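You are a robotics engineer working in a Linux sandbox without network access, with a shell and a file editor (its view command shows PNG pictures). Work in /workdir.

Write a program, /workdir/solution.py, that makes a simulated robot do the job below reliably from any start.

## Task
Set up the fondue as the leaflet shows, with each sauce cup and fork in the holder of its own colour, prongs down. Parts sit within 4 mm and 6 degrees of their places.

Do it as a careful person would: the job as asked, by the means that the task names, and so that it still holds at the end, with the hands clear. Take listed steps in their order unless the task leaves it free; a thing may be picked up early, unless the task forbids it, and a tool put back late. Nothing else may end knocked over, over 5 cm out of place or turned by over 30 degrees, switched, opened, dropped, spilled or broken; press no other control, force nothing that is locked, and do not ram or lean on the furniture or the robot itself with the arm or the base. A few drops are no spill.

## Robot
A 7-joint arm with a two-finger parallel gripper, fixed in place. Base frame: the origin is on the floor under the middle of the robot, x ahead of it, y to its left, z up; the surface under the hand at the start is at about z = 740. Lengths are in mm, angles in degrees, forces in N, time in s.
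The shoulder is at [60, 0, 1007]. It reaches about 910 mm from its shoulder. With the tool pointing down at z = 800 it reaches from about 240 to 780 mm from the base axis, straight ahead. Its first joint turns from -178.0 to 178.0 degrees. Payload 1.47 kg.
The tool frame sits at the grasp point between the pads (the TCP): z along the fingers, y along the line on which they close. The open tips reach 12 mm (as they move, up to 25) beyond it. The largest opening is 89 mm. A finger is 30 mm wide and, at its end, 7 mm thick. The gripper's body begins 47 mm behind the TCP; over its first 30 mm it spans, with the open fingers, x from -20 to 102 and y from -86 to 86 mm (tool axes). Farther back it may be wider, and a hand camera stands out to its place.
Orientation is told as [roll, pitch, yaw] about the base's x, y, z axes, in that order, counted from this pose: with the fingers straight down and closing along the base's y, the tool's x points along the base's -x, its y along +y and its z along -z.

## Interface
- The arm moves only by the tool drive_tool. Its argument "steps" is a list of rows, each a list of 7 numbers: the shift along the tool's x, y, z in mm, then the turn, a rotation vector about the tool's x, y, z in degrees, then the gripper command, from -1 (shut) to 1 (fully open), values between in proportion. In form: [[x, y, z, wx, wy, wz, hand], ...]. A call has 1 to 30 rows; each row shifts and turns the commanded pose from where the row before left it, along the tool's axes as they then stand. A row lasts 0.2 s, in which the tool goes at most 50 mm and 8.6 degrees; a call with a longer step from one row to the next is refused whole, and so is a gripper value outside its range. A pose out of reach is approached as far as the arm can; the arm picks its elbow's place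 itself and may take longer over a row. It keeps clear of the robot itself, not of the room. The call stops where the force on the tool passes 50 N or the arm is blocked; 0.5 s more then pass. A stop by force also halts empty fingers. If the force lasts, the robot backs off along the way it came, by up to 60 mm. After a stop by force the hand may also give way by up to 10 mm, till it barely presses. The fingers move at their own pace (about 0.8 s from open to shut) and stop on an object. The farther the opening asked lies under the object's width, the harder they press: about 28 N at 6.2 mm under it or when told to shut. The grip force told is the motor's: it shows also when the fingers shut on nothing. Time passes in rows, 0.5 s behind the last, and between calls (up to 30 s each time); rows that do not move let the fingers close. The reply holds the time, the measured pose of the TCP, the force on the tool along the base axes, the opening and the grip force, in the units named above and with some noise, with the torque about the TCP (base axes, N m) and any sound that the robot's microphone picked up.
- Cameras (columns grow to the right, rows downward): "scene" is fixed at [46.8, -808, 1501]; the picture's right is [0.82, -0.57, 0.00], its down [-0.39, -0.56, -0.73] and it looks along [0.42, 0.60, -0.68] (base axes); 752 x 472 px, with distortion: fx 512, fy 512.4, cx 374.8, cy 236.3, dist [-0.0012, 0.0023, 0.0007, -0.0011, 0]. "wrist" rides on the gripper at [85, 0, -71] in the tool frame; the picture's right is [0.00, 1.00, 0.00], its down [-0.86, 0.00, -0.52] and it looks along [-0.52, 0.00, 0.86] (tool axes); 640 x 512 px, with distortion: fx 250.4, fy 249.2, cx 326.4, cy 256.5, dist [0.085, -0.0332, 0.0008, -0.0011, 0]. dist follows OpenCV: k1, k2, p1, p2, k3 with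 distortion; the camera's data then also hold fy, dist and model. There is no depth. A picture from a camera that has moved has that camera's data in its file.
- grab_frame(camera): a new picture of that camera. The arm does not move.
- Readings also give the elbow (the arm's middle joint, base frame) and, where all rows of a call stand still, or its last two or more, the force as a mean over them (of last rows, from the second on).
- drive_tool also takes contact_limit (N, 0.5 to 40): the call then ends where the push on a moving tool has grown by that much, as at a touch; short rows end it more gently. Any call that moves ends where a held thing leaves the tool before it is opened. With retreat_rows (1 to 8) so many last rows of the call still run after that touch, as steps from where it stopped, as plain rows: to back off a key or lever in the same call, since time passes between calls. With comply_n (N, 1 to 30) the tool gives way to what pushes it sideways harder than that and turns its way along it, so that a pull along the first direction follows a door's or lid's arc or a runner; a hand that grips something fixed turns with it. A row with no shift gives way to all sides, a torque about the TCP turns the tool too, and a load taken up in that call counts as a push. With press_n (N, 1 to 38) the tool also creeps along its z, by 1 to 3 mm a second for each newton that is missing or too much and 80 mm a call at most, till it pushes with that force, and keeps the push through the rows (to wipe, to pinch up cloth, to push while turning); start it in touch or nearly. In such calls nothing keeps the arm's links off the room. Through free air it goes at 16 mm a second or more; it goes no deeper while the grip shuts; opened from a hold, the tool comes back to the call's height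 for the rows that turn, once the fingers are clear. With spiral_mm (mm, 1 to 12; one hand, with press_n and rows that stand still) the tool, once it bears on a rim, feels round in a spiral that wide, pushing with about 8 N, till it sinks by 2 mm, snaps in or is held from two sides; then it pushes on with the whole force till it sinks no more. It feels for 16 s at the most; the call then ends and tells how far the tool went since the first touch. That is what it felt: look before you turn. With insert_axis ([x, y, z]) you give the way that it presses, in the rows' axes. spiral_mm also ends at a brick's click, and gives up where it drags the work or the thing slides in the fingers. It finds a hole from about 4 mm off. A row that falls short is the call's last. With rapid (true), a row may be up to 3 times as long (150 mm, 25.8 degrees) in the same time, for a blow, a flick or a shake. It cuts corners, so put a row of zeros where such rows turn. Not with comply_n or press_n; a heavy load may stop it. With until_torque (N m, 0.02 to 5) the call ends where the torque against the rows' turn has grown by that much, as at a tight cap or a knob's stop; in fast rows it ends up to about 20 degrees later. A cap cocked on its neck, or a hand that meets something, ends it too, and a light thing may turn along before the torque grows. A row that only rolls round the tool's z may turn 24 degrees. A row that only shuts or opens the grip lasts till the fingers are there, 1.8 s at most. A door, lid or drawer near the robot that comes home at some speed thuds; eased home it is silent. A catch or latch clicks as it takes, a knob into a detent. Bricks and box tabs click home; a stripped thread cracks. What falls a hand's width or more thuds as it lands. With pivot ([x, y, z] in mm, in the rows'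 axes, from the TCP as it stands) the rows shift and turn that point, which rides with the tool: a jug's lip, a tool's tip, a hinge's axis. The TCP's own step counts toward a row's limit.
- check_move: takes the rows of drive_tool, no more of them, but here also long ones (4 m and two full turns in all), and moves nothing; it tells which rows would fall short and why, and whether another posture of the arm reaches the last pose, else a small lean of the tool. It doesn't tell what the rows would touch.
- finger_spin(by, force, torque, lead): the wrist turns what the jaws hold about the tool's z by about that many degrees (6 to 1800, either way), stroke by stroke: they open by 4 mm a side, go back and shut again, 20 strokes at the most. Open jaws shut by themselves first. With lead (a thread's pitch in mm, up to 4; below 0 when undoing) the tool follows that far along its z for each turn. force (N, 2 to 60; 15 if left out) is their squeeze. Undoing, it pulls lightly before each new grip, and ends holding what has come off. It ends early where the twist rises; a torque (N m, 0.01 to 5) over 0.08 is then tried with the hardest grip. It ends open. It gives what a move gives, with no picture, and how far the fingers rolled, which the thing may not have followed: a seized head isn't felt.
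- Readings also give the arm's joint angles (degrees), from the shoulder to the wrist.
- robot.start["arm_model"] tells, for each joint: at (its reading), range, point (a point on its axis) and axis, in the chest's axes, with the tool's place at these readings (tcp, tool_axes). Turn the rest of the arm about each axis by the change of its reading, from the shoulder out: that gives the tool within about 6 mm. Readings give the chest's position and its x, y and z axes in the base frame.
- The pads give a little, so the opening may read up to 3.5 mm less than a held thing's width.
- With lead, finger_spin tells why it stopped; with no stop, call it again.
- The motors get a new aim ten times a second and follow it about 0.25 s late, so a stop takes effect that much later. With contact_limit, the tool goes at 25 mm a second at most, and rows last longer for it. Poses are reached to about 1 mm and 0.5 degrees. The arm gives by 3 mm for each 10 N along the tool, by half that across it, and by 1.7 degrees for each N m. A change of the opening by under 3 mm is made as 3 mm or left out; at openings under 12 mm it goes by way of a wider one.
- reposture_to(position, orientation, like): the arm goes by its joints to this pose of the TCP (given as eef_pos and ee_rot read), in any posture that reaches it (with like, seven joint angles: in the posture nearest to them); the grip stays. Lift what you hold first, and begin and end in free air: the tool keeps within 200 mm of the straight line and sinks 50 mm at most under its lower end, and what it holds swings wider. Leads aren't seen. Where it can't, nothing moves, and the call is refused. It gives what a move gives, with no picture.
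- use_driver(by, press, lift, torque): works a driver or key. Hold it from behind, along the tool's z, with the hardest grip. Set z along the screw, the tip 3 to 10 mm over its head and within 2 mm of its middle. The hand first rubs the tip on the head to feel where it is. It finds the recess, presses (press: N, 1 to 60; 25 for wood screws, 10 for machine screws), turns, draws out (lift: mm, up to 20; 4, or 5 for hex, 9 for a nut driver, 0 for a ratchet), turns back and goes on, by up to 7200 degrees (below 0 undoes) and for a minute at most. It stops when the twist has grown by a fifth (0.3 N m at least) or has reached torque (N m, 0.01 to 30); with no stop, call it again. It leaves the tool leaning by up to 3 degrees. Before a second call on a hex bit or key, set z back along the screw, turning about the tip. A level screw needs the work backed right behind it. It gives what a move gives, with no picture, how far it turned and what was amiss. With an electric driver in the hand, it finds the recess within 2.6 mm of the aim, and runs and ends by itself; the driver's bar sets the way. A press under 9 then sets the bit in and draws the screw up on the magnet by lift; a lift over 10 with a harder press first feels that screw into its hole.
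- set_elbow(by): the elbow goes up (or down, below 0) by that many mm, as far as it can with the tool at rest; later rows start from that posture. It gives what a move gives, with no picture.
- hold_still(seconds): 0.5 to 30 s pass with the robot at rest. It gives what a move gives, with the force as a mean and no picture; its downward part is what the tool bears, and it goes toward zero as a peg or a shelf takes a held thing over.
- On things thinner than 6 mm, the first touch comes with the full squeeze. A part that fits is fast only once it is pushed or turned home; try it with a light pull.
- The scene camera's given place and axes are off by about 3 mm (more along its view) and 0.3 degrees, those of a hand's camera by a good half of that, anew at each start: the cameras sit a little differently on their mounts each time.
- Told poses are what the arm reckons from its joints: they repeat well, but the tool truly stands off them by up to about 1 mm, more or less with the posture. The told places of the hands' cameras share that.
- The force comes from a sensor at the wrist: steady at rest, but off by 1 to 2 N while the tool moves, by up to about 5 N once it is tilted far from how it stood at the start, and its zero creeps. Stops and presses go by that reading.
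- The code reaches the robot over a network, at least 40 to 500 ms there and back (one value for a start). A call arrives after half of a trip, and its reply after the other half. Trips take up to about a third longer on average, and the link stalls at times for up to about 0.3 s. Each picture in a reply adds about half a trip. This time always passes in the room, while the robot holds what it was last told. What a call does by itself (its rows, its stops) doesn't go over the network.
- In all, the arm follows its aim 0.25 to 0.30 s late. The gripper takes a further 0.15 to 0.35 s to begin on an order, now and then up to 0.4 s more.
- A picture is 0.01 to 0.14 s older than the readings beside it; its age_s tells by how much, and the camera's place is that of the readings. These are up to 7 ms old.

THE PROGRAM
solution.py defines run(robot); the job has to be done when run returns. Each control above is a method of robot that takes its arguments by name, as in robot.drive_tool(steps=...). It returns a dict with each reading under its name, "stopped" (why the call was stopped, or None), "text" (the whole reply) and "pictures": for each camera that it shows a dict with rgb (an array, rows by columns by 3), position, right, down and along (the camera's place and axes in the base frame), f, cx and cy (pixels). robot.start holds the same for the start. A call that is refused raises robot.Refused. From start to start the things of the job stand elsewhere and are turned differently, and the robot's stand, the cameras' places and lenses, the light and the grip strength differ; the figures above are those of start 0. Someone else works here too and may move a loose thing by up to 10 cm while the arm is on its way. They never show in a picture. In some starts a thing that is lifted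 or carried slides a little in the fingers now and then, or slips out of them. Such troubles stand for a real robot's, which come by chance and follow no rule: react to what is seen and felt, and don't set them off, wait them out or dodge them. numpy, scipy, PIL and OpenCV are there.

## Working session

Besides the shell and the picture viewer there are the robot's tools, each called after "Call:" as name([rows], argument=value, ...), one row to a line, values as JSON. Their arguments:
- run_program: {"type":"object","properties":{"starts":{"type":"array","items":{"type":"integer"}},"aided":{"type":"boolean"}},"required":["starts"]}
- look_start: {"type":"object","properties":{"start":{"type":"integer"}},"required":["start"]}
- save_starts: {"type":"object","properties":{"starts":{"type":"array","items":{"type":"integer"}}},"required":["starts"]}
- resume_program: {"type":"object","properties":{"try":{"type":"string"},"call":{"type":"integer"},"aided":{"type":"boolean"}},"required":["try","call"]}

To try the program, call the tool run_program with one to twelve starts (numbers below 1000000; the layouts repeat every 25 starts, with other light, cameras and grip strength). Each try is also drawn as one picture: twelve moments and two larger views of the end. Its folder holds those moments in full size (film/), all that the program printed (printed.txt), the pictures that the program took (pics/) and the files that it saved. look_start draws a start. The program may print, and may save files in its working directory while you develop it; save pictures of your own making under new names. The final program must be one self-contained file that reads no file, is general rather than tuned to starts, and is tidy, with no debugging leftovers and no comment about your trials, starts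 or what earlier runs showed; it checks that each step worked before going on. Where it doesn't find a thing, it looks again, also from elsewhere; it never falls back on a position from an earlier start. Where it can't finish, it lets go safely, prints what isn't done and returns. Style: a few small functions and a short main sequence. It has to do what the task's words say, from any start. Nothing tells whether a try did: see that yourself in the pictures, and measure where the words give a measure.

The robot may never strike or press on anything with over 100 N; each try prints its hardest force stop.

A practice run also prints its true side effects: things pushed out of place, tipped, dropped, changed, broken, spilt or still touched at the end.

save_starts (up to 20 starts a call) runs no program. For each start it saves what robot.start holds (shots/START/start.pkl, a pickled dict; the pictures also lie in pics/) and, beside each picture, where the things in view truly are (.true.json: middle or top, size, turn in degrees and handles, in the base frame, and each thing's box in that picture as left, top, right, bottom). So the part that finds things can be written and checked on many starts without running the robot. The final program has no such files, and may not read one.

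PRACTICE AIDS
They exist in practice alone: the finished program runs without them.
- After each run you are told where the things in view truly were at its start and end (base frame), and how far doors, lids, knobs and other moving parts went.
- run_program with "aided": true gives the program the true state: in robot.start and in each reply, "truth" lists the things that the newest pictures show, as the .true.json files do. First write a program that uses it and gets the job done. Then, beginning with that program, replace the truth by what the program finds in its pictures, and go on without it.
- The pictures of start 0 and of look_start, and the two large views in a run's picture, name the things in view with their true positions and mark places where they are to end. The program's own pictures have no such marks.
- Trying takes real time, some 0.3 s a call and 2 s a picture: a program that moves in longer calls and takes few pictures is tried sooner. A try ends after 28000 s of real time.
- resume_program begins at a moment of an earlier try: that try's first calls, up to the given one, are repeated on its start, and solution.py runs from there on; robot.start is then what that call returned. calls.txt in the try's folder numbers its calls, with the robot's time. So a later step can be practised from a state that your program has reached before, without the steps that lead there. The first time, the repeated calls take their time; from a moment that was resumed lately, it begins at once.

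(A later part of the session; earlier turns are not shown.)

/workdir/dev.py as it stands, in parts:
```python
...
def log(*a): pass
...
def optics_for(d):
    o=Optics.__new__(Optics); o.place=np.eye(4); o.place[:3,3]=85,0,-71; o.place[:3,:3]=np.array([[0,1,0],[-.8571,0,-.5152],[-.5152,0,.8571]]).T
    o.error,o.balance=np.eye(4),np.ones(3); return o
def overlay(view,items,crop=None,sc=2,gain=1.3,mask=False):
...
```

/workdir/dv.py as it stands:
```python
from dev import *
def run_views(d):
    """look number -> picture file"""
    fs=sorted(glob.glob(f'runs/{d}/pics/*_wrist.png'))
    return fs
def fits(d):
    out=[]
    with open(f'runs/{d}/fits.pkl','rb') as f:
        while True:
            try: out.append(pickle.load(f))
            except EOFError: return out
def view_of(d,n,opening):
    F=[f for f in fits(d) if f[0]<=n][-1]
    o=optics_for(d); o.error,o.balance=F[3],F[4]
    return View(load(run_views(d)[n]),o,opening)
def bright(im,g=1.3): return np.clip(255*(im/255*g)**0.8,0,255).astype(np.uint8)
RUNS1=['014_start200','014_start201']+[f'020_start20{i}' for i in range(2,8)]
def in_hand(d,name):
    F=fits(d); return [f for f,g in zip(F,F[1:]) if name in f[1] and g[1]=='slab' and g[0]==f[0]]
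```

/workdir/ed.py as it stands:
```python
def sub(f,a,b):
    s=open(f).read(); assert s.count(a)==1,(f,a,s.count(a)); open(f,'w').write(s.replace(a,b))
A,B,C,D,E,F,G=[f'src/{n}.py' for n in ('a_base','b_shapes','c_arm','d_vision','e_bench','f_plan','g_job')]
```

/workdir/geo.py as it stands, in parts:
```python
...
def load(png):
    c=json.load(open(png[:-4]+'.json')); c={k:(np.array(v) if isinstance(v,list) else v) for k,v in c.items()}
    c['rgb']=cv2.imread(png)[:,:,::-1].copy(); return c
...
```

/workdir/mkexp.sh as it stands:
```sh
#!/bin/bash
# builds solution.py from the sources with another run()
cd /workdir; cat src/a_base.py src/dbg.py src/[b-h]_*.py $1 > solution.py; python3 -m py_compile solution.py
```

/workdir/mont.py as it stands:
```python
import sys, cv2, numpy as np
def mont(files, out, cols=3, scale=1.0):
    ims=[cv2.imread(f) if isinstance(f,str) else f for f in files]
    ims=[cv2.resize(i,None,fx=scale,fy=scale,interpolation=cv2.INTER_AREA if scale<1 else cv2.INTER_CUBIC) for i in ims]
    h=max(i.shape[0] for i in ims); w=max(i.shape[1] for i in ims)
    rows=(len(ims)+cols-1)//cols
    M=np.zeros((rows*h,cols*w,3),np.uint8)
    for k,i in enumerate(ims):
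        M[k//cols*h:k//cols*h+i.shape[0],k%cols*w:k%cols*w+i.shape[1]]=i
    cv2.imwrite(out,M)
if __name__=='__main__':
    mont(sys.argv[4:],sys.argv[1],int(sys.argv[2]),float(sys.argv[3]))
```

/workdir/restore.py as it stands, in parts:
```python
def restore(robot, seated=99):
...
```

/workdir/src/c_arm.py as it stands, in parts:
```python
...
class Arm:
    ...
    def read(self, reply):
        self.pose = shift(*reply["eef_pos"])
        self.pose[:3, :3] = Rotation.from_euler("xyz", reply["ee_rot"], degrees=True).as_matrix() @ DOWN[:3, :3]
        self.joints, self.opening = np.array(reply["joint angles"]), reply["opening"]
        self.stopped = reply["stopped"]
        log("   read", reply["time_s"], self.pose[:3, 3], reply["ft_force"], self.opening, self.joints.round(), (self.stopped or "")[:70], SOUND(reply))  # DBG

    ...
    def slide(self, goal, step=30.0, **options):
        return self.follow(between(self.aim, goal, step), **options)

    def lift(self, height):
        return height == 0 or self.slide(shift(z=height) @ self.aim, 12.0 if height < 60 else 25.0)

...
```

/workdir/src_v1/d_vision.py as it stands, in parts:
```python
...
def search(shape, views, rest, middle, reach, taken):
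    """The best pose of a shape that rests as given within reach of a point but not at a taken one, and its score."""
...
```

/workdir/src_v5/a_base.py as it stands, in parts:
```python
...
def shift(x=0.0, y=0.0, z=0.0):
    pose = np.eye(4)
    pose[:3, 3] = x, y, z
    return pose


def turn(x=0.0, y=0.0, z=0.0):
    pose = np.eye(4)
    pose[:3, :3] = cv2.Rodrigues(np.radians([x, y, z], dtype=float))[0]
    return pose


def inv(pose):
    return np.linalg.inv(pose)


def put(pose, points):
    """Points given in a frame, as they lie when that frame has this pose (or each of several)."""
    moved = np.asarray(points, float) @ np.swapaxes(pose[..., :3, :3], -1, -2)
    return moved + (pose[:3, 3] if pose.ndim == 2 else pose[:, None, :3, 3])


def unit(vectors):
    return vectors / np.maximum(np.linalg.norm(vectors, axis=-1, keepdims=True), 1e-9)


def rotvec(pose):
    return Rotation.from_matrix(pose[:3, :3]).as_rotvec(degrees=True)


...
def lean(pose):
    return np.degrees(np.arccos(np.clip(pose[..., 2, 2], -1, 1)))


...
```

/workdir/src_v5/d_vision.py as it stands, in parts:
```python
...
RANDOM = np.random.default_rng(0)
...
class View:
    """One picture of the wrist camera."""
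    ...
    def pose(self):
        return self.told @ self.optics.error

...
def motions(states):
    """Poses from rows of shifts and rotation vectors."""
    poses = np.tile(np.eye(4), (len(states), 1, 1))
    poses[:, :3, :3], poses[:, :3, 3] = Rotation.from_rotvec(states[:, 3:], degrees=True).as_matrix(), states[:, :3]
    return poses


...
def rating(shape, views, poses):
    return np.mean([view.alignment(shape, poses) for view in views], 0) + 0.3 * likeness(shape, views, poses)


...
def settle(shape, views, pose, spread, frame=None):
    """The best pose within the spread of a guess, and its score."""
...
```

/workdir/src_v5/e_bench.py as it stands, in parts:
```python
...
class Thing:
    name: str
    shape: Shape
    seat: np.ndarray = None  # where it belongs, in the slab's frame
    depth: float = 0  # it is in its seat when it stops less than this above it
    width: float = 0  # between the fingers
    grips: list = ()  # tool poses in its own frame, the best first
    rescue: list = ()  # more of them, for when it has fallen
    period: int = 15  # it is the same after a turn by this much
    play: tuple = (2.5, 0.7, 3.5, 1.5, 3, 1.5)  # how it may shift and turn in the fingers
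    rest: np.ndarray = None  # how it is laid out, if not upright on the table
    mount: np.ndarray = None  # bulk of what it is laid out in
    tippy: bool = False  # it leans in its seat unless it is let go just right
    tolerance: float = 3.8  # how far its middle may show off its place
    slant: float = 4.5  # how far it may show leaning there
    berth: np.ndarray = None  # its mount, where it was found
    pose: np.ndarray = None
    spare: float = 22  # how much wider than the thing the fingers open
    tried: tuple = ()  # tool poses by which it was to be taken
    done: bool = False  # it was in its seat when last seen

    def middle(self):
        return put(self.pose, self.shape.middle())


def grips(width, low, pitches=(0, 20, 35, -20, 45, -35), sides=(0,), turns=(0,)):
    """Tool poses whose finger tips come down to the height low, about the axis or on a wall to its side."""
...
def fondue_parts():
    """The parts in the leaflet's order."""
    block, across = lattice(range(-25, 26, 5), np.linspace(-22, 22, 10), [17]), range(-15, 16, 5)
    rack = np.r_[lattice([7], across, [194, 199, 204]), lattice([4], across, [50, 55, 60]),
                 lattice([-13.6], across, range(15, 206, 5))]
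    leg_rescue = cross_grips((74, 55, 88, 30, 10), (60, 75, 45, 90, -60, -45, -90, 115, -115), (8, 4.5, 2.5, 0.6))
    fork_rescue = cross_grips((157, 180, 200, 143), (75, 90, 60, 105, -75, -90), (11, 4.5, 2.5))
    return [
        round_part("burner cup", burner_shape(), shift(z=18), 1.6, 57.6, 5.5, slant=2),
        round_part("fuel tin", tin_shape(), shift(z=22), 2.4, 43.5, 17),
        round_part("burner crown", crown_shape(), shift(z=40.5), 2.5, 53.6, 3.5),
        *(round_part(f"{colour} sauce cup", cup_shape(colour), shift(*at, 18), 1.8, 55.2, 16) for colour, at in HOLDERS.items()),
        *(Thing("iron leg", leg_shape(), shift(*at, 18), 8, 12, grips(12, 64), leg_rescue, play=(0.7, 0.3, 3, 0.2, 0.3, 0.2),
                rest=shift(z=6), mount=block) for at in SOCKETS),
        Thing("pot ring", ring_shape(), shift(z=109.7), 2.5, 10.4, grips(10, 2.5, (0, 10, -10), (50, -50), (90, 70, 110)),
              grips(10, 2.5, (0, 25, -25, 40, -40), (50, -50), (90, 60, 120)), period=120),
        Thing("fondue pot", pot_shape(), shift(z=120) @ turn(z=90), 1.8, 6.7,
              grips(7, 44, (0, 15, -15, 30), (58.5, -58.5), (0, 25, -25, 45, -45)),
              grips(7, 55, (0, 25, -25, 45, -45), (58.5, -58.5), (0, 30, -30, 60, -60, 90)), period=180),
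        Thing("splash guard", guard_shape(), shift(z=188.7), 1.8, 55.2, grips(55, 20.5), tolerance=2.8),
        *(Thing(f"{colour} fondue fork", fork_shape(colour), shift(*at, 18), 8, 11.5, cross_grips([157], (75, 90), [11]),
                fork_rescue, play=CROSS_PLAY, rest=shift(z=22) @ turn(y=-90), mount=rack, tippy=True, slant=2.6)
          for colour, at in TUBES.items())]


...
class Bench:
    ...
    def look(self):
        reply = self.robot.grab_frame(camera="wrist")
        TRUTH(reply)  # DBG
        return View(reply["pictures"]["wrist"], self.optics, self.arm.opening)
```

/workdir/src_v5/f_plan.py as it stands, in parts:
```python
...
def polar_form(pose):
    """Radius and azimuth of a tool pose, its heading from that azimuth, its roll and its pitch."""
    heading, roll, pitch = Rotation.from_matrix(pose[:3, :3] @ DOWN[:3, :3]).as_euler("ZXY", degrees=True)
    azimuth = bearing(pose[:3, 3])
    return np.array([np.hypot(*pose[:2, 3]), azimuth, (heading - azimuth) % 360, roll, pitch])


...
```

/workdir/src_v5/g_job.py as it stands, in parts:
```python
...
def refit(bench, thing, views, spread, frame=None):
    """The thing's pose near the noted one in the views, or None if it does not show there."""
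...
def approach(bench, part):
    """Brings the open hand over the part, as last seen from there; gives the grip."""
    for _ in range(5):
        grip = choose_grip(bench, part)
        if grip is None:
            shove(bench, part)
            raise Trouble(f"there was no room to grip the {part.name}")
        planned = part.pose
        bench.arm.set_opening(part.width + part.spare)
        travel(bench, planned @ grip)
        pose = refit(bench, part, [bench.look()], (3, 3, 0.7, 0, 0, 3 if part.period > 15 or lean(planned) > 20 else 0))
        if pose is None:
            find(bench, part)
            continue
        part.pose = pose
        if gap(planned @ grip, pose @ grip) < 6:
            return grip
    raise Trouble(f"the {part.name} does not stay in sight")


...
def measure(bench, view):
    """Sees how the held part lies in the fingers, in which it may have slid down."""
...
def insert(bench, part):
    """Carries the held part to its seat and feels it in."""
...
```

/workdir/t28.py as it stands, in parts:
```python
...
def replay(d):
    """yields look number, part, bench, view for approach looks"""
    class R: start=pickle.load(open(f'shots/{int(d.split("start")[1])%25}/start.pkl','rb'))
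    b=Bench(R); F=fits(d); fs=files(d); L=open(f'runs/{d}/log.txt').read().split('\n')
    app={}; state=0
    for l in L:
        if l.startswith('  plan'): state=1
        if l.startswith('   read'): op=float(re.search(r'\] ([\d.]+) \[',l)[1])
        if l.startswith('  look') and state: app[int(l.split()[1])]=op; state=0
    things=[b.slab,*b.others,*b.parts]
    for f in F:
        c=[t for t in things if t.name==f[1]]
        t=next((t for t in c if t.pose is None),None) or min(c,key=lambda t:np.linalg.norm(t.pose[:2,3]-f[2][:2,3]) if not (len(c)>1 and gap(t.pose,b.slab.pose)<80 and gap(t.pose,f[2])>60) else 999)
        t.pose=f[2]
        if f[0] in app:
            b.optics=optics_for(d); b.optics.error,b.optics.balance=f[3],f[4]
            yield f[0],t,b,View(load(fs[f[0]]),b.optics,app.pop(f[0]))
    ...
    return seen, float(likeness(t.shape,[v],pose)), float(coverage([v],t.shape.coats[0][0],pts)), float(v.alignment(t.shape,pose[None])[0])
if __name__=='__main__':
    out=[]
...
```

```bash
cd /workdir && cat dev.py | head -50; sed -n '/^PART red fondue fork/,/^PART green/p' runs/061_start613/log.txt | grep -vE "^   (read|off)|stand|predict" | cut -c1-200 | head -30; python3 mkrestore.py 061_start613; cat > exp_613.py <<'EOF'


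def run(robot):
    bench = restore(robot, 15)
    part, arm = bench.parts[15], bench.arm
    arm.grip = -1.0
    log("PART", part.name)
    bench.held, bench.from_table = part, False
    bench.grip = bench.first_grip = part.grips[0]
    view = bench.look()
    for t in _TRUTH:
        if "red fondue" in t["name"]:
            print(t, put(inv(arm.pose), t["centre"]), put(inv(bench.grip), [0, 0, 110]))
    print("tool", arm.pose.round(3).tolist(), arm.opening)
    try:
        insert(bench, part)
    except Trouble as trouble:
        print(trouble)
    bench.look()
    print([t for t in _TRUTH if "red fondue" in t["name"]])
EOF
cat restore.py exp_613.py > /tmp/e.py && ./mkexp.sh /tmp/e.py
```

```text
import glob, json, pickle, time, sys, os
for f in ('a_base','b_shapes','c_arm','d_vision','e_bench','f_plan','g_job'): exec(compile(open(f'/workdir/src/{f}.py').read(),f,'exec'))
from geo import load
from mont import mont
np.set_printoptions(precision=2,suppress=True,linewidth=200)
def log(*a): pass
_N=[0]
DUMP=FINISH=SOUND=TRUTH=ERR=DRAW=SEATERR=log
def truth(n): return json.load(open(f'/workdir/shots/{n%25}/pics/000_scene.true.json'))['things']
def optics_for(d):
    o=Optics.__new__(Optics); o.place=np.eye(4); o.place[:3,3]=85,0,-71; o.place[:3,:3]=np.array([[0,1,0],[-.8571,0,-.5152],[-.5152,0,.8571]]).T
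    o.error,o.balance=np.eye(4),np.ones(3); return o
def overlay(view,items,crop=None,sc=2,gain=1.3,mask=False):
    im=np.clip(255*(view.lens['rgb'][:,:,::-1]/255*gain)**0.8,0,255).astype(np.uint8)
    if mask: im[cv2.Canny((view.free<4999).astype(np.uint8)*255,50,100)>0]=(0,0,255)
    o=np.zeros(2); size=(640*sc,512*sc)
    if crop is not None: o=view.pixels(np.array(crop[0],float))[0]-crop[1]; size=(2*crop[1]*sc,)*2
    im=cv2.warpAffine(im,np.array([[sc,0,-sc*o[0]],[0,sc,-sc*o[1]]]),tuple(map(int,size)),flags=cv2.INTER_CUBIC)
    for shape,pose in items:
        _,Q,_,seen=view.contour(shape,pose[None])
        for q in Q[seen]: cv2.circle(im,tuple(np.round((q-o)*sc*16).astype(int).tolist()),20,(255,255,0),-1,cv2.LINE_AA,4)
    return im
PART red fondue fork
  route 22 top 1022.07 [ 484.  -286.9  995. ] [562.6 -30.7 180.    0.   20. ]
  look 103
  ahead bowl 0.0 0.25 
  plan red fondue fork 4.2 [0]
  route 17 top 995.3 [ 519.1 -444.5  815.2] [683.4 -40.6 121.8   0.  -15. ]
  look 104
  refit red fondue fork 0.31 moved [-4.  -2.3 -0.2] [0.  0.  0.2] 
  look 105
  refit red fondue fork 0.14 moved [0.1 0.8 0.1] [ 0.4 -0.1  0.1] 
  route 44 top 1070.19 [ 442.8   85.5 1013. ] [451.   10.9 125.1   0.1  75.1]
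  look 106
  refit red fondue fork 0.19 moved [-0.8  0.5 -0.3] [ 0.2  0.3 -0. ] 
  refit slab 0.05 moved [-2.9  1.4  0. ] [ 0.   0.  -0.1] err [-3.1  1.2  0. ] tilt 0.0/0
  feel red fondue fork 0 True 69.26
  look 107
  refit red fondue fork 0.16 moved [-0.  -0.2 -0.2] [-0.   0.1 -0. ] 
  refit slab 0.03 moved [-2.1  1.1 -0.2] [ 0.  0. -0.] err [-2.3  0.9 -0.2] tilt 0.0/0
  feel red fondue fork 1 True -0.62
  look 108
  refit red fondue fork 0.13 moved [-0.2 -0.4 -0.2] [-0.9 -0.8  0. ] 
  sway 4.15 0.04 5.5
  look 109
  refit red fondue fork 0.17 moved [-0.1 -0.1 -0.1] [ 1.2 -0.4 -0. ] 
  sway -1.94 4.13 5.5
  look 110
  refit red fondue fork 0.12 moved [-0.1 -0.2 -0. ] [-0.4  0.1  0. ] 
  sway 0.85 -0.97 5.5
  look 111
  refit red fondue fork 0.16 moved [-0.2 -0.3 -0.1] [-0.4  0.1  0. ] 
```

Call:
resume_program(try="060_start613", call=396, aided=true)

```text
start 613: the program ran to its end; ended at 722 s after 11 calls; force stops 0; side effects: fondue fork red is still touched; picture: runs/062_start613/film.png
truly, at the start (base frame, mm): soapstone fondue slab middle [480.0, -50.0, 784.0], turned -90.0 degrees; burner cup middle [692.0, 96.0, 749.0], turned -91.0 degrees; fuel tin middle [580.0, 158.0, 756.0], turned 82.0 degrees; burner crown middle [684.0, 215.0, 748.0], turned 75.0 degrees; iron leg middle [671.0, -310.0, 798.0], turned -105.0 degrees; iron leg middle [657.0, -359.0, 798.0], turned -105.0 degrees; iron leg middle [644.0, -407.0, 798.0], turned -105.0 degrees; pot ring middle [381.0, 411.0, 748.0], turned 152.0 degrees; fondue pot middle [400.0, 231.0, 777.0], turned -6.0 degrees; splash guard middle [574.0, 415.0, 756.0], turned -62.0 degrees; green sauce cup middle [344.0, -248.0, 758.0], turned -98.0 degrees; red sauce cup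 middle [342.0, -332.0, 758.0], turned -86.0 degrees; blue sauce cup middle [353.0, -415.0, 758.0], turned -74.0 degrees; yellow sauce cup middle [449.0, -581.0, 758.0], turned -139.0 degrees; blue fondue fork middle [444.0, -379.0, 762.0], turned -10.0 degrees; yellow fondue fork middle [486.0, -386.0, 762.0], turned -10.0 degrees
truly, at the end (base frame, mm): soapstone fondue slab middle [480.0, -50.0, 784.0], turned -90.0 degrees; burner cup middle [479.0, -50.0, 767.0], turned -132.0 degrees; fuel tin middle [480.0, -50.0, 778.0], turned 62.0 degrees; burner crown middle [479.0, -50.0, 789.0], turned 49.0 degrees; iron leg middle [545.0, -50.0, 810.0], turned -16.0 degrees; iron leg middle [447.0, 6.0, 810.0], turned -23.0 degrees; iron leg middle [447.0, -106.0, 810.0], turned -82.0 degrees; pot ring middle [475.0, -59.0, 857.0], turned 150.0 degrees; fondue pot middle [480.0, -49.0, 896.0], turned -90.0 degrees; splash guard middle [480.0, -49.0, 944.0], turned -101.0 degrees; green sauce cup middle [558.0, -129.0, 776.0], turned -43.0 degrees; red sauce cup middle [401.0, 29.0, 776.0], turned -29.0 degrees; blue sauce cup middle [558.0, 28.0, 776.0], turned -31.0 degrees; yellow sauce cup middle [401.0, -129.0, 776.0], turned -84.0 degrees; blue fondue fork middle [601.0, -18.0, 868.0], turned -78.0 degrees; yellow fondue fork middle [460.0, -171.0, 868.0], turned 75.0 degrees
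tool [[0.481, -0.495, 0.724, 428.6], [-0.269, -0.869, -0.416, 90.7], [0.835, 0.006, -0.55, 1009.6], [0.0, 0.0, 0.0, 1.0]] 11.5
[]
```

```bash
cd /workdir && grep -vE "stand|predict|^   off" runs/062_start613/log.txt | cut -c1-200; ls runs/062_start613/pics; python3 - <<'EOF'
from dev import *
R='runs/060_start613/pics/'
o=optics_for(None)
for n in (430,436,440,445,459,464,478,483,497,503):
    v=View(load(f'{R}{n}_wrist.png'),o,11.5)
    print(n, v.tool[:3,3], polar_form(v.tool))
EOF
```

```text
   read 0.0 [ 431.5 -221.2 1023.7] [0.0, 0.0, 0.0] 88.8 [-43.  -9.  11. 117.   2.  72. 148.]  
   read 703.1 [ 428.6   90.7 1009.6] [-0.4, -1.0, 0.0] 11.5 [-13. -50.  43. 161. -30.  28.  81.]  
PART red fondue fork
  look 1
   read 704.8 [ 428.7   90.5 1009.9] [-0.4, -1.0, 0.1] 11.5 [ 15. -38.  18. 158. -59.  44. 101.]  
  elbow [ 15. -38.  18. 158. -59.  44. 101.]
  route 13 top 1013.32 [ 448.2   89.  1012.4] [457.   11.2 109.4   0.   75. ]
   read 708.0 [ 448.8   89.4 1012.5] [-0.8, -0.9, 0.0] 11.5 [  2.  -4.  46. 136. -66.  90. 135.]  
  look 2
  refit red fondue fork 0.07 moved [ 1.7 -3.4  0.3] [-1.3 -0.6  0. ] 
  refit slab 0.11 moved [-3.4  1.1 -0. ] [ 0.   0.  -0.1] err [-3.2  1.7 -0. ] tilt 0.0/0
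   read 709.6 [ 445.    90.1 1012.4] [-0.8, -1.1, -0.2] 11.5 [  2.  -5.  46. 136. -65.  90. 135.]  
   read 712.8 [444.9  90.4 981.1] [-0.8, -1.0, 0.8] 11.5 [  2.   1.  46. 137. -67.  91. 140.] stopped in row 13: the force on the tool changed by as much as was ask 
  feel red fondue fork 0 True 59.67
   read 713.6 [444.8  90.2 988.6] [-0.9, -1.2, -0.1] 11.5 [  2.  -1.  46. 137. -67.  91. 139.]  
  look 3
  refit red fondue fork 0.08 moved [ 1.8 -3.6  1.3] [-1.  -0.4 -0. ] 
  refit red fondue fork 0.15 moved [ 0.6 -1.6  4.4] [ 0.   0.2 -0. ] 
  refit red fondue fork 0.2 moved [-5.2  8.   3. ] [2.8 1.9 0. ] 
  refit slab 0.11 moved [-3.3  1.7 -0.3] [ 0.   0.  -0.2] err [-3.1  2.3 -0.3] tilt 0.0/0
   read 715.3 [443.1  94.8 988.3] [-0.7, -0.8, 0.0] 11.5 [  3.   2.  47. 136. -68.  94. 141.]  
   read 721.6 [443.   96.  910.4] [0.1, -1.0, 0.4] 11.5 [  7.  18.  44. 135. -74.  99. 154.] stopped in row 28: the force on the tool changed by as much as was ask 
  feel red fondue fork 1 True -1.33
  look 4
441_wrist.json
441_wrist.png
444_wrist.json
444_wrist.png
448_wrist.json
448_wrist.png
452_wrist.json
452_wrist.png
430 [ 519.98 -433.04  815.98] [676.68 -39.79 120.74  -0.16 -15.32]
436 [ 517.67 -435.95  811.92] [676.78 -40.1  121.53   0.03 -15.11]
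440 [ 428.81   90.04 1008.95] [438.16  11.86 138.5    0.26  56.55]
445 [ 426.48   89.58 1007.86] [435.79  11.86 138.63   0.52  57.45]
459 [ 426.26   88.44 1005.8 ] [435.34  11.72 138.76   0.41  64.88]
464 [ 429.18   89.03 1004.23] [438.32  11.72 138.76   0.25  63.88]
478 [ 426.64   89.96 1000.86] [436.02  11.91 138.7   -0.15  64.59]
483 [ 432.6    85.93 1002.35] [441.05  11.23 138.95   0.33  64.35]
497 [430.77  90.34 999.96] [440.14  11.84 138.5   -0.11  66.16]
503 [433.93  82.96 911.43] [441.79  10.82 139.49   0.04  66.84]
```

```bash
cd /workdir && cat > t31.py <<'EOF'
from dv import *
R='runs/060_start613/pics/'
F=fits('061_start613'); o=optics_for(None); o.error,o.balance=F[-1][3],F[-1][4]
part=fondue_parts()[15]; g=part.grips[0]
ims=[]
def scan(v):
    out=[]
    for a in range(-24,25,3):
        fr=v.tool@shift(z=12); p=fr@turn(y=a)@inv(fr)@v.tool@inv(g)
        p,s=settle(part.shape,[v],p,np.array([2.5,.5,1.5,.1,.1,.1]),fr)
        out.append((a,s,rating(part.shape,[v],p[None])[0],(inv(v.tool)@p@g)[:3,3],p))
    return out
for f in (R+'436_wrist.png',R+'440_wrist.png',R+'459_wrist.png',R+'497_wrist.png','runs/062_start613/pics/444_wrist.png','runs/062_start613/pics/452_wrist.png'):
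    v=View(load(f),o,11.5); out=scan(v)
    print(f[-14:],' '.join(f'{a}:{s:.2f}/{r:.2f}' for a,s,r,_,_ in out))
    b=max(out,key=lambda t:t[2]); print('   best',b[0],b[3])
    ims.append(overlay(v,[(part.shape,v.tool@inv(g))],sc=2)[280:900,500:800])
    ims.append(overlay(v,[],sc=2)[280:900,500:800])
mont(ims,'v/a.png',6,1)
EOF
python3 t31.py
```

```text
/436_wrist.png -24:0.10/0.28 -21:0.13/0.35 -18:0.11/0.30 -15:0.12/0.31 -12:0.11/0.31 -9:0.13/0.35 -6:0.16/0.41 -3:0.16/0.47 0:0.16/0.53 3:0.16/0.52 6:0.13/0.48 9:0.13/0.48 12:0.13/0.42 15:0.12/0.40 18:0.09/0.37 21:0.16/0.48 24:0.12/0.51
   best 0 [3.76 0.05 1.98]
/440_wrist.png -24:0.09/0.34 -21:0.09/0.34 -18:0.09/0.33 -15:0.08/0.34 -12:0.08/0.30 -9:0.10/0.36 -6:0.10/0.36 -3:0.08/0.34 0:0.13/0.39 3:0.15/0.38 6:0.13/0.36 9:0.14/0.36 12:0.16/0.35 15:0.12/0.33 18:0.12/0.29 21:0.08/0.33 24:0.07/0.21
   best 0 [ 5.54 -0.28  1.17]
/459_wrist.png -24:0.11/0.33 -21:0.11/0.33 -18:0.10/0.34 -15:0.10/0.34 -12:0.09/0.32 -9:0.10/0.37 -6:0.14/0.48 -3:0.14/0.46 0:0.16/0.47 3:0.13/0.43 6:0.13/0.42 9:0.12/0.36 12:0.10/0.31 15:0.08/0.25 18:0.07/0.21 21:0.03/0.22 24:0.05/0.11
   best -6 [7.75 0.04 3.47]
/497_wrist.png -24:0.09/0.32 -21:0.08/0.29 -18:0.09/0.31 -15:0.08/0.30 -12:0.06/0.29 -9:0.07/0.31 -6:0.12/0.47 -3:0.10/0.41 0:0.13/0.45 3:0.10/0.41 6:0.11/0.38 9:0.09/0.33 12:0.06/0.30 15:0.08/0.26 18:0.08/0.22 21:0.03/0.23 24:0.05/0.13
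   best -6 [ 9.07 -0.29  2.33]
/444_wrist.png -24:0.09/0.31 -21:0.10/0.32 -18:0.09/0.32 -15:0.09/0.33 -12:0.09/0.34 -9:0.08/0.33 -6:0.12/0.48 -3:0.10/0.39 0:0.08/0.39 3:0.10/0.41 6:0.10/0.40 9:0.10/0.35 12:0.06/0.36 15:0.06/0.30 18:0.07/0.24 21:0.01/0.25 24:0.05/0.24
   best -6 [ 7.7  -0.09  3.57]
/452_wrist.png -24:0.05/0.16 -21:0.08/0.24 -18:0.06/0.17 -15:0.06/0.18 -12:0.05/0.19 -9:0.08/0.21 -6:0.10/0.34 -3:0.12/0.36 0:0.11/0.31 3:0.11/0.32 6:0.09/0.37 9:0.09/0.35 12:0.08/0.33 15:0.07/0.28 18:0.04/0.32 21:0.01/0.30 24:0.04/0.11
   best 6 [0.23 0.02 2.1 ]
```

View /workdir/v/a.png

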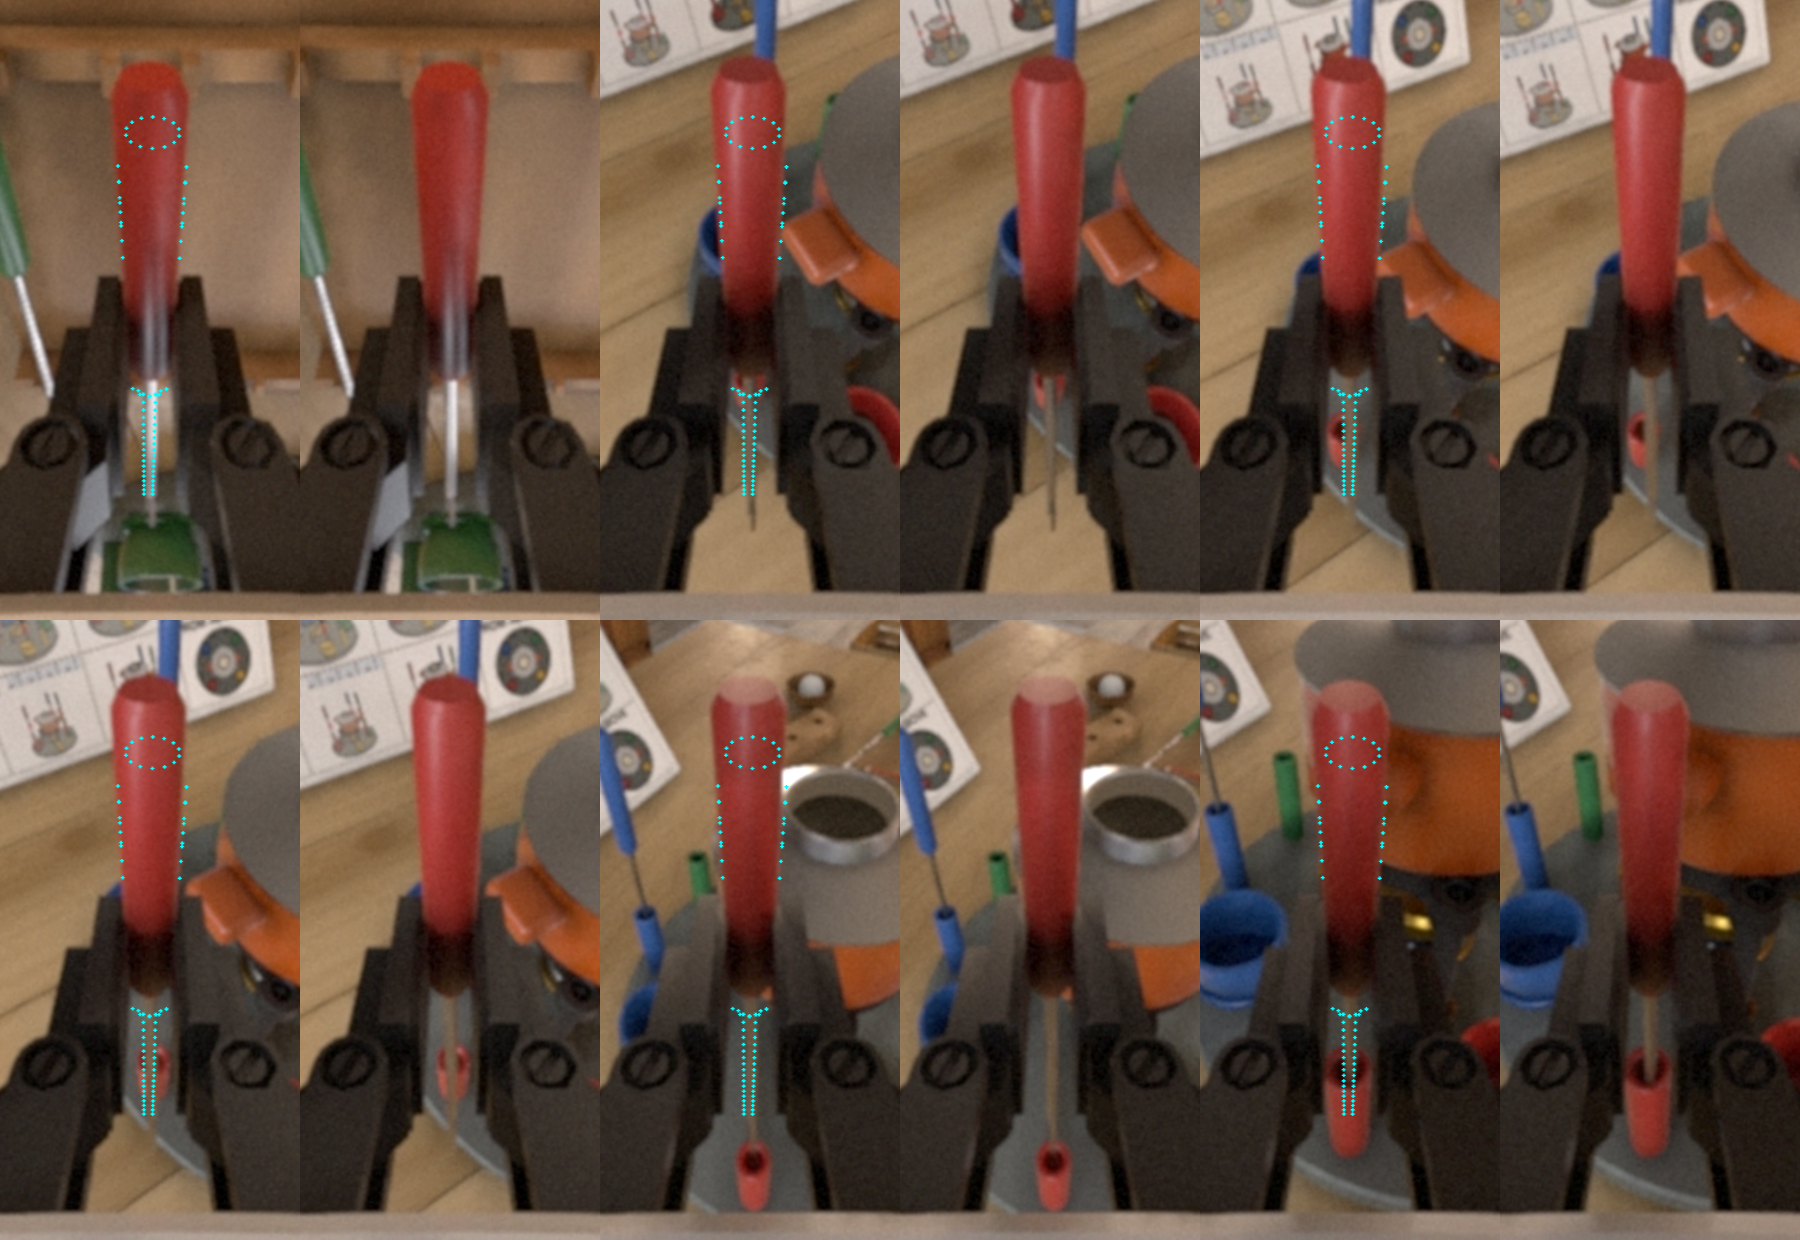

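```bash
cd /workdir && cat > t32.py <<'EOF'
from dv import *
R='runs/060_start613/pics/'
F=fits('061_start613'); o=optics_for(None); o.error,o.balance=F[-1][3],F[-1][4]
part=fondue_parts()[15]; g=part.grips[0]
P=[f for f in F if f[1]==part.name]; print([(f[0],put(f[2],[0,0,110])) for f in P[:4]])
good=[f[2] for f in P if f[0]==104][0]
v=View(load(R+'430_wrist.png'),o,33.5)
out=[]
for d in range(-18,19,2):
    p,s=settle(part.shape,[v],good@shift(z=d),np.array([1,.1,.7,0,0,1]))
    out.append(f'{d}:{s:.2f}/{rating(part.shape,[v],p[None])[0]:.2f}')
print('rack',*out)
ims=[overlay(v,[(part.shape,good)],sc=2)[140:760,500:800],overlay(v,[],sc=2)[140:760,500:800]]
for f in (R+'436_wrist.png',R+'440_wrist.png',R+'459_wrist.png','runs/062_start613/pics/444_wrist.png'):
    v=View(load(f),o,11.5); print(f[-14:])
    for d in (-3,0,3,6,9,12,15):
        row=[]
        for a in range(-12,25,3):
            fr=v.tool@shift(z=12); p=fr@turn(y=a)@inv(fr)@v.tool@inv(g)@shift(z=d)
            st=RANDOM.normal(0,1,(300,6))*[.8,.3,1,.1,.8,.1]
            row.append(rating(part.shape,[v],fr@motions(st)@inv(fr)@p).max())
        print(f'  {d:3d}',np.round(row,2))
    ims.append(overlay(v,[(part.shape,v.tool@inv(g)@shift(z=9))],sc=2)[280:900,500:800])
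mont(ims,'v/a.png',6,1)
EOF
python3 t32.py
```

```text
[(8, array([ 527.22, -391.68,  762.  ])), (104, array([ 523.6 , -394.04,  761.77])), (105, array([ 523.83, -393.12,  795.5 ])), (106, array([455.27,  73.54, 957.84]))]
rack -18:0.19/0.52 -16:0.20/0.52 -14:0.21/0.53 -12:0.23/0.55 -10:0.23/0.55 -8:0.26/0.58 -6:0.28/0.59 -4:0.27/0.61 -2:0.30/0.66 0:0.32/0.69 2:0.30/0.67 4:0.28/0.64 6:0.27/0.62 8:0.27/0.60 10:0.25/0.58 12:0.25/0.56 14:0.24/0.55 16:0.23/0.54 18:0.22/0.52
/436_wrist.png
   -3 [0.33 0.35 0.41 0.45 0.46 0.45 0.47 0.48 0.45 0.43 0.37 0.43 0.51]
    0 [0.34 0.38 0.44 0.47 0.46 0.46 0.48 0.48 0.47 0.43 0.38 0.46 0.52]
    3 [0.37 0.39 0.45 0.49 0.51 0.5  0.49 0.48 0.45 0.42 0.37 0.46 0.52]
    6 [0.38 0.44 0.5  0.55 0.53 0.53 0.52 0.49 0.45 0.43 0.37 0.47 0.51]
    9 [0.42 0.49 0.53 0.58 0.59 0.56 0.52 0.49 0.48 0.41 0.37 0.44 0.52]
   12 [0.43 0.5  0.53 0.57 0.57 0.57 0.55 0.5  0.47 0.41 0.37 0.44 0.51]
   15 [0.44 0.49 0.52 0.56 0.55 0.54 0.53 0.52 0.49 0.44 0.36 0.44 0.48]
/440_wrist.png
   -3 [0.26 0.29 0.33 0.34 0.33 0.33 0.34 0.37 0.37 0.36 0.32 0.24 0.08]
    0 [0.3  0.32 0.34 0.35 0.33 0.34 0.36 0.37 0.37 0.37 0.33 0.25 0.11]
    3 [0.33 0.35 0.37 0.37 0.36 0.35 0.37 0.36 0.36 0.36 0.32 0.25 0.12]
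    6 [0.36 0.39 0.43 0.43 0.4  0.41 0.37 0.36 0.34 0.35 0.3  0.25 0.13]
    9 [0.37 0.41 0.42 0.45 0.46 0.42 0.41 0.37 0.34 0.31 0.29 0.21 0.14]
   12 [0.39 0.4  0.43 0.43 0.45 0.44 0.41 0.39 0.34 0.29 0.27 0.22 0.12]
   15 [0.35 0.4  0.41 0.42 0.41 0.42 0.39 0.37 0.35 0.3  0.25 0.19 0.13]
/459_wrist.png
   -3 [0.26 0.29 0.32 0.36 0.36 0.35 0.41 0.38 0.35 0.29 0.24 0.16 0.13]
    0 [0.3  0.32 0.34 0.36 0.37 0.4  0.42 0.41 0.35 0.3  0.23 0.17 0.13]
    3 [0.33 0.38 0.37 0.39 0.42 0.43 0.42 0.39 0.35 0.29 0.23 0.13 0.13]
    6 [0.35 0.4  0.44 0.44 0.46 0.45 0.43 0.37 0.33 0.28 0.2  0.14 0.12]
    9 [0.38 0.4  0.47 0.49 0.5  0.45 0.44 0.4  0.33 0.24 0.2  0.11 0.11]
   12 [0.35 0.4  0.43 0.45 0.47 0.46 0.42 0.39 0.32 0.24 0.2  0.08 0.11]
   15 [0.36 0.37 0.4  0.45 0.44 0.41 0.41 0.35 0.32 0.27 0.17 0.12 0.1 ]
/444_wrist.png
   -3 [0.28 0.31 0.35 0.38 0.4  0.38 0.4  0.38 0.36 0.33 0.27 0.16 0.13]
    0 [0.29 0.33 0.37 0.4  0.4  0.4  0.41 0.39 0.37 0.33 0.28 0.19 0.13]
    3 [0.37 0.36 0.41 0.43 0.41 0.44 0.42 0.39 0.35 0.33 0.28 0.18 0.15]
    6 [0.37 0.4  0.44 0.47 0.46 0.46 0.42 0.39 0.34 0.32 0.26 0.19 0.18]
    9 [0.39 0.43 0.47 0.51 0.49 0.45 0.44 0.38 0.33 0.31 0.26 0.17 0.17]
   12 [0.4  0.43 0.48 0.49 0.49 0.45 0.43 0.4  0.35 0.28 0.23 0.14 0.17]
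   15 [0.41 0.43 0.47 0.48 0.46 0.43 0.41 0.37 0.34 0.27 0.22 0.14 0.16]
```

View /workdir/v/a.png

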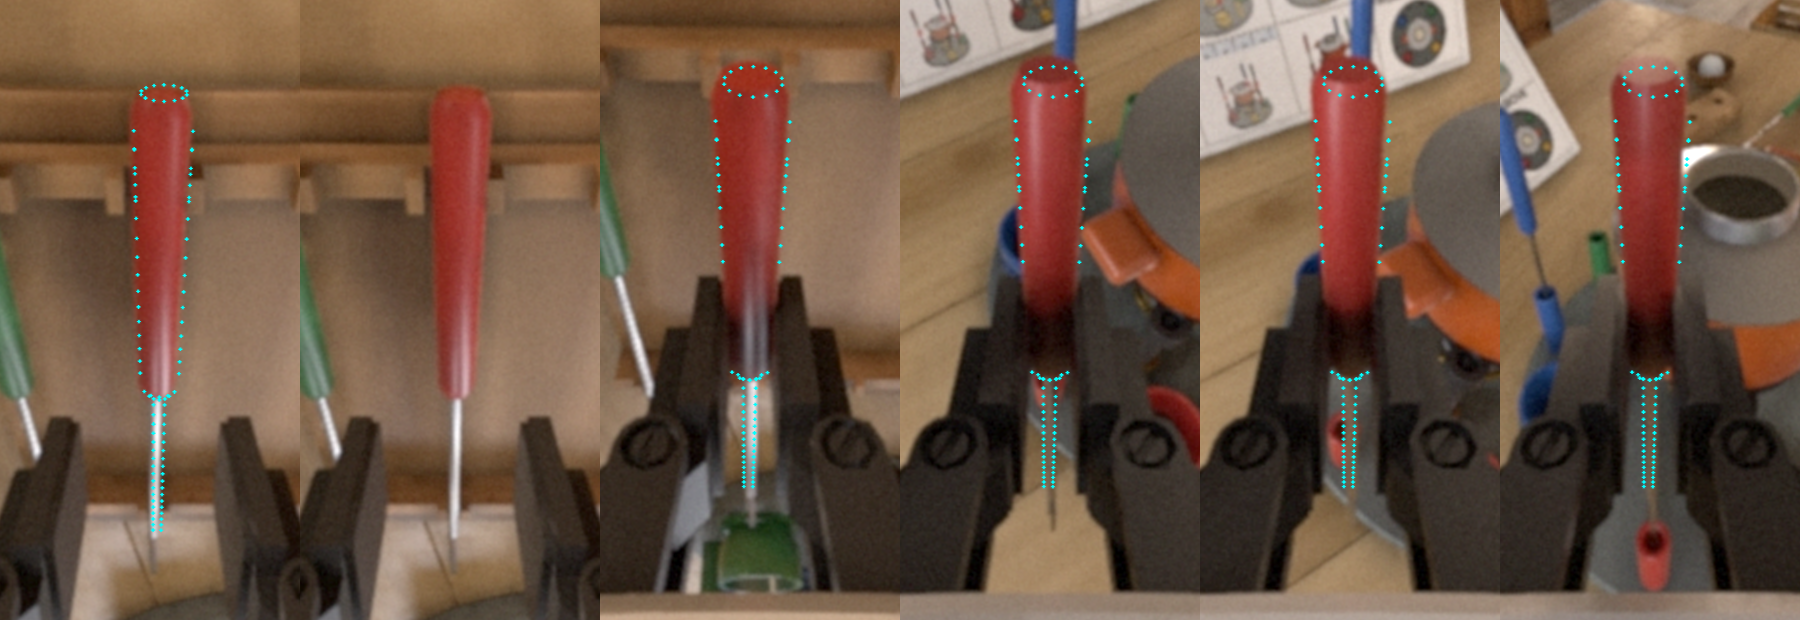

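```bash
cd /workdir
cat > t33.py <<'EOF'
from dv import *
import re
from multiprocessing import Pool
parts={p.name:p for p in fondue_parts()}
def job(d):
    F=fits(d); out=[]; L=open(f'runs/{d}/log.txt').read()
    for name in [n for n in parts if 'fork' in n]:
        P=[f for f in F if f[1]==name]; part=parts[name]
        m=re.search(rf'PART {name}.*?plan {name}.*?look (\d+)\n(?:  stand.*?\n|NOTE.*?\n)*  refit {name}',L,re.S)
        n=int(m[1]); f=[f for f in P if f[0]==n][0]; before=[f for f in P if f[0]<n][-1][2]
        ax=before[:3,2]; v=view_of(d,n,33.5); row=[(f[2]-before)[:3,3]@ax]
        ref=settle(part.shape,[v],f[2],np.array([6,6,.7,0,0,3]))[0]; row.append((ref-f[2])[:3,3]@ax)
        for sp in (3,6,9):
            for off in (-14,14):
                p,s=settle(part.shape,[v],shift(*RANDOM.normal(0,2,2))@ref@shift(z=off),np.array([sp,sp,.7,0,0,3]))
                row.append(np.linalg.norm(put(p,[0,0,157])-put(ref,[0,0,157])))
        out.append(row)
    return out
if __name__=='__main__':
    cv2.setNumThreads(1)
    D=[os.path.basename(d) for d in sorted(glob.glob('runs/05[678]_*'))]
    A=np.array(sum(Pool(os.cpu_count()).map(job,D),[]))
    print(len(A),'axial move by the close look: pct 50/90/100',np.percentile(abs(A[:,0]),[50,90,100]),'wide refit differs',np.percentile(abs(A[:,1]),[50,90,100]))
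    for i,k in enumerate(product((3,6,9),(-14,14))): print(k,np.percentile(A[:,2+i],[50,90,97,100]))
EOF
nproc; OMP_NUM_THREADS=1 OPENBLAS_NUM_THREADS=1 timeout 550 python3 t33.py
```

```text
2
120 axial move by the close look: pct 50/90/100 [0.67 1.26 3.05] wide refit differs [0.07 0.14 0.28]
(3, -14) [11.81 14.73 15.88 16.75]
(3, 14) [10.02 15.   15.5  17.14]
(6, -14) [ 0.17  1.98  6.4  11.49]
(6, 14) [0.22 0.83 3.58 4.68]
(9, -14) [0.14 0.34 0.42 0.7 ]
(9, 14) [0.16 0.34 0.51 0.86]
```

```bash
cd /workdir && python3 - <<'EOF'
from ed import *
sub(E, '''    tolerance: float = 3.8''', '''    stray: float = 3  # how far it may lie from where it shows from afar
    tolerance: float = 3.8''')
sub(E, '''mount=rack, tippy=True, slant=2.6)''', '''mount=rack, tippy=True, stray=9, slant=2.6)''')
sub(G, '''        pose = refit(bench, part, [bench.look()], (3, 3, 0.7, 0, 0, 3 if part.period > 15 or lean(planned) > 20 else 0))
''', '''        spin = 3 if part.period > 15 or lean(planned) > 20 else 0
        pose = refit(bench, part, [bench.look()], (part.stray, part.stray, 0.7, 0, 0, spin))
''')
EOF
cat > exp_613.py <<'EOF'


def probe(arm, name):
    home = arm.aim
    for side in (1, -1):
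        row = []
        for k in range(1, 8):
            r = arm.robot.drive_tool(steps=[[0, side * 1.0, 0, 0, 0, 0, -1]]); arm.read(r)
            row.append(f'{np.dot(r["ft_force"], arm.pose[:3, 1]):.1f}/{np.dot(r["torque"], arm.pose[:3, 2]):.2f}')
            if abs(np.dot(r["ft_force"], arm.pose[:3, 1])) > 7: break
        print(name, side, *row, arm.opening)
        arm.aim = home @ shift(y=side * k)
        arm.slide(home, 2)
    for side in (1, -1):
        arm.slide(home @ shift(y=8 * side), 1, contact_limit=2.5)
        print("  limit", side, bool(arm.stopped), (inv(home) @ arm.pose)[:3, 3], arm.opening)
        arm.slide(home, 2)


def run(robot):
    bench = restore(robot, 15)
    part, arm = bench.parts[15], bench.arm
    arm.grip = -1.0
    log("PART", part.name)
    bench.held, bench.from_table = part, False
    bench.grip = bench.first_grip = shift(z=-9) @ part.grips[0]
    insert(bench, part)
    v = bench.look(); g = bench.grip; measure(bench, v); print("before", rotvec(inv(g) @ bench.grip), (bench.grip - g)[:3, 3])
    arm.lift(4)
    probe(arm, "in")
    v = bench.look(); g = bench.grip; measure(bench, v); print("after", rotvec(inv(g) @ bench.grip), (bench.grip - g)[:3, 3])
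    arm.lift(85)
    arm.slide(shift(*-16 * unit(arm.aim[:3, 2] * [1, 1, 0])) @ arm.aim)
    arm.slide(shift(z=-85) @ arm.aim, 4, contact_limit=4)
    print("beside", arm.stopped)
    probe(arm, "out")
    bench.look()
EOF
cat restore.py exp_613.py > /tmp/e.py && ./mkexp.sh /tmp/e.py
```

```text
(no output)
```

Call:
resume_program(try="060_start613", call=396)

```text
start 613: the program ran to its end; ended at 772 s after 59 calls; force stops 0; side effects: fondue fork red is still touched; picture: runs/063_start613/film.png
truly, at the start (base frame, mm): soapstone fondue slab middle [480.0, -50.0, 784.0], turned -90.0 degrees; burner cup middle [692.0, 96.0, 749.0], turned -91.0 degrees; fuel tin middle [580.0, 158.0, 756.0], turned 82.0 degrees; burner crown middle [684.0, 215.0, 748.0], turned 75.0 degrees; iron leg middle [671.0, -310.0, 798.0], turned -105.0 degrees; iron leg middle [657.0, -359.0, 798.0], turned -105.0 degrees; iron leg middle [644.0, -407.0, 798.0], turned -105.0 degrees; pot ring middle [381.0, 411.0, 748.0], turned 152.0 degrees; fondue pot middle [400.0, 231.0, 777.0], turned -6.0 degrees; splash guard middle [574.0, 415.0, 756.0], turned -62.0 degrees; green sauce cup middle [344.0, -248.0, 758.0], turned -98.0 degrees; red sauce cup middle [342.0, -332.0, 758.0], turned -86.0 degrees; blue sauce cup middle [353.0, -415.0, 758.0], turned -74.0 degrees; yellow sauce cup middle [449.0, -581.0, 758.0], turned -139.0 degrees; blue fondue fork middle [444.0, -379.0, 762.0], turned -10.0 degrees; yellow fondue fork middle [486.0, -386.0, 762.0], turned -10.0 degrees
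truly, at the end (base frame, mm): soapstone fondue slab middle [480.0, -50.0, 784.0], turned -90.0 degrees; burner cup middle [479.0, -50.0, 767.0], turned -132.0 degrees; fuel tin middle [480.0, -50.0, 778.0], turned 62.0 degrees; burner crown middle [479.0, -50.0, 789.0], turned 49.0 degrees; iron leg middle [545.0, -50.0, 810.0], turned -16.0 degrees; iron leg middle [447.0, 6.0, 810.0], turned -23.0 degrees; iron leg middle [447.0, -106.0, 810.0], turned -82.0 degrees; pot ring middle [475.0, -59.0, 857.0], turned 150.0 degrees; fondue pot middle [480.0, -49.0, 896.0], turned -90.0 degrees; splash guard middle [480.0, -49.0, 944.0], turned -101.0 degrees; green sauce cup middle [558.0, -129.0, 776.0], turned -43.0 degrees; red sauce cup middle [401.0, 29.0, 776.0], turned -29.0 degrees; blue sauce cup middle [558.0, 28.0, 776.0], turned -31.0 degrees; yellow sauce cup middle [401.0, -129.0, 776.0], turned -84.0 degrees; blue fondue fork middle [601.0, -18.0, 868.0], turned -78.0 degrees; yellow fondue fork middle [460.0, -170.0, 868.0], turned 75.0 degrees
before [ 0.  -0.3  0.1] [-0.2 -0.1 -0.3]
in 1 0.8/0.04 -0.7/0.19 -1.4/0.29 -2.1/0.38 -2.7/0.46 -3.1/0.50 -3.6/0.55 12.0
in -1 1.1/0.00 1.7/-0.05 2.4/-0.16 3.0/-0.22 3.8/-0.30 5.1/-0.45 5.5/-0.50 11.5
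  limit 1 True [ 0.5  1.8 -0. ] 11.5
  limit -1 True [-0.3 -3.5 -0.1] 11.5
after [ 0.1 -0.4  0.1] [-0.5 -0.  -0.1]
beside None
out 1 1.1/0.01 1.0/0.01 1.0/0.01 1.1/0.01 1.1/0.00 1.1/-0.00 1.1/-0.01 11.5
out -1 1.2/0.01 1.0/0.01 1.1/0.01 1.0/0.01 1.1/0.01 1.2/0.02 1.0/0.01 11.5
  limit 1 False [-0.   8.6 -0.3] 11.5
  limit -1 False [ 0.4 -8.  -0.5] 11.5
```

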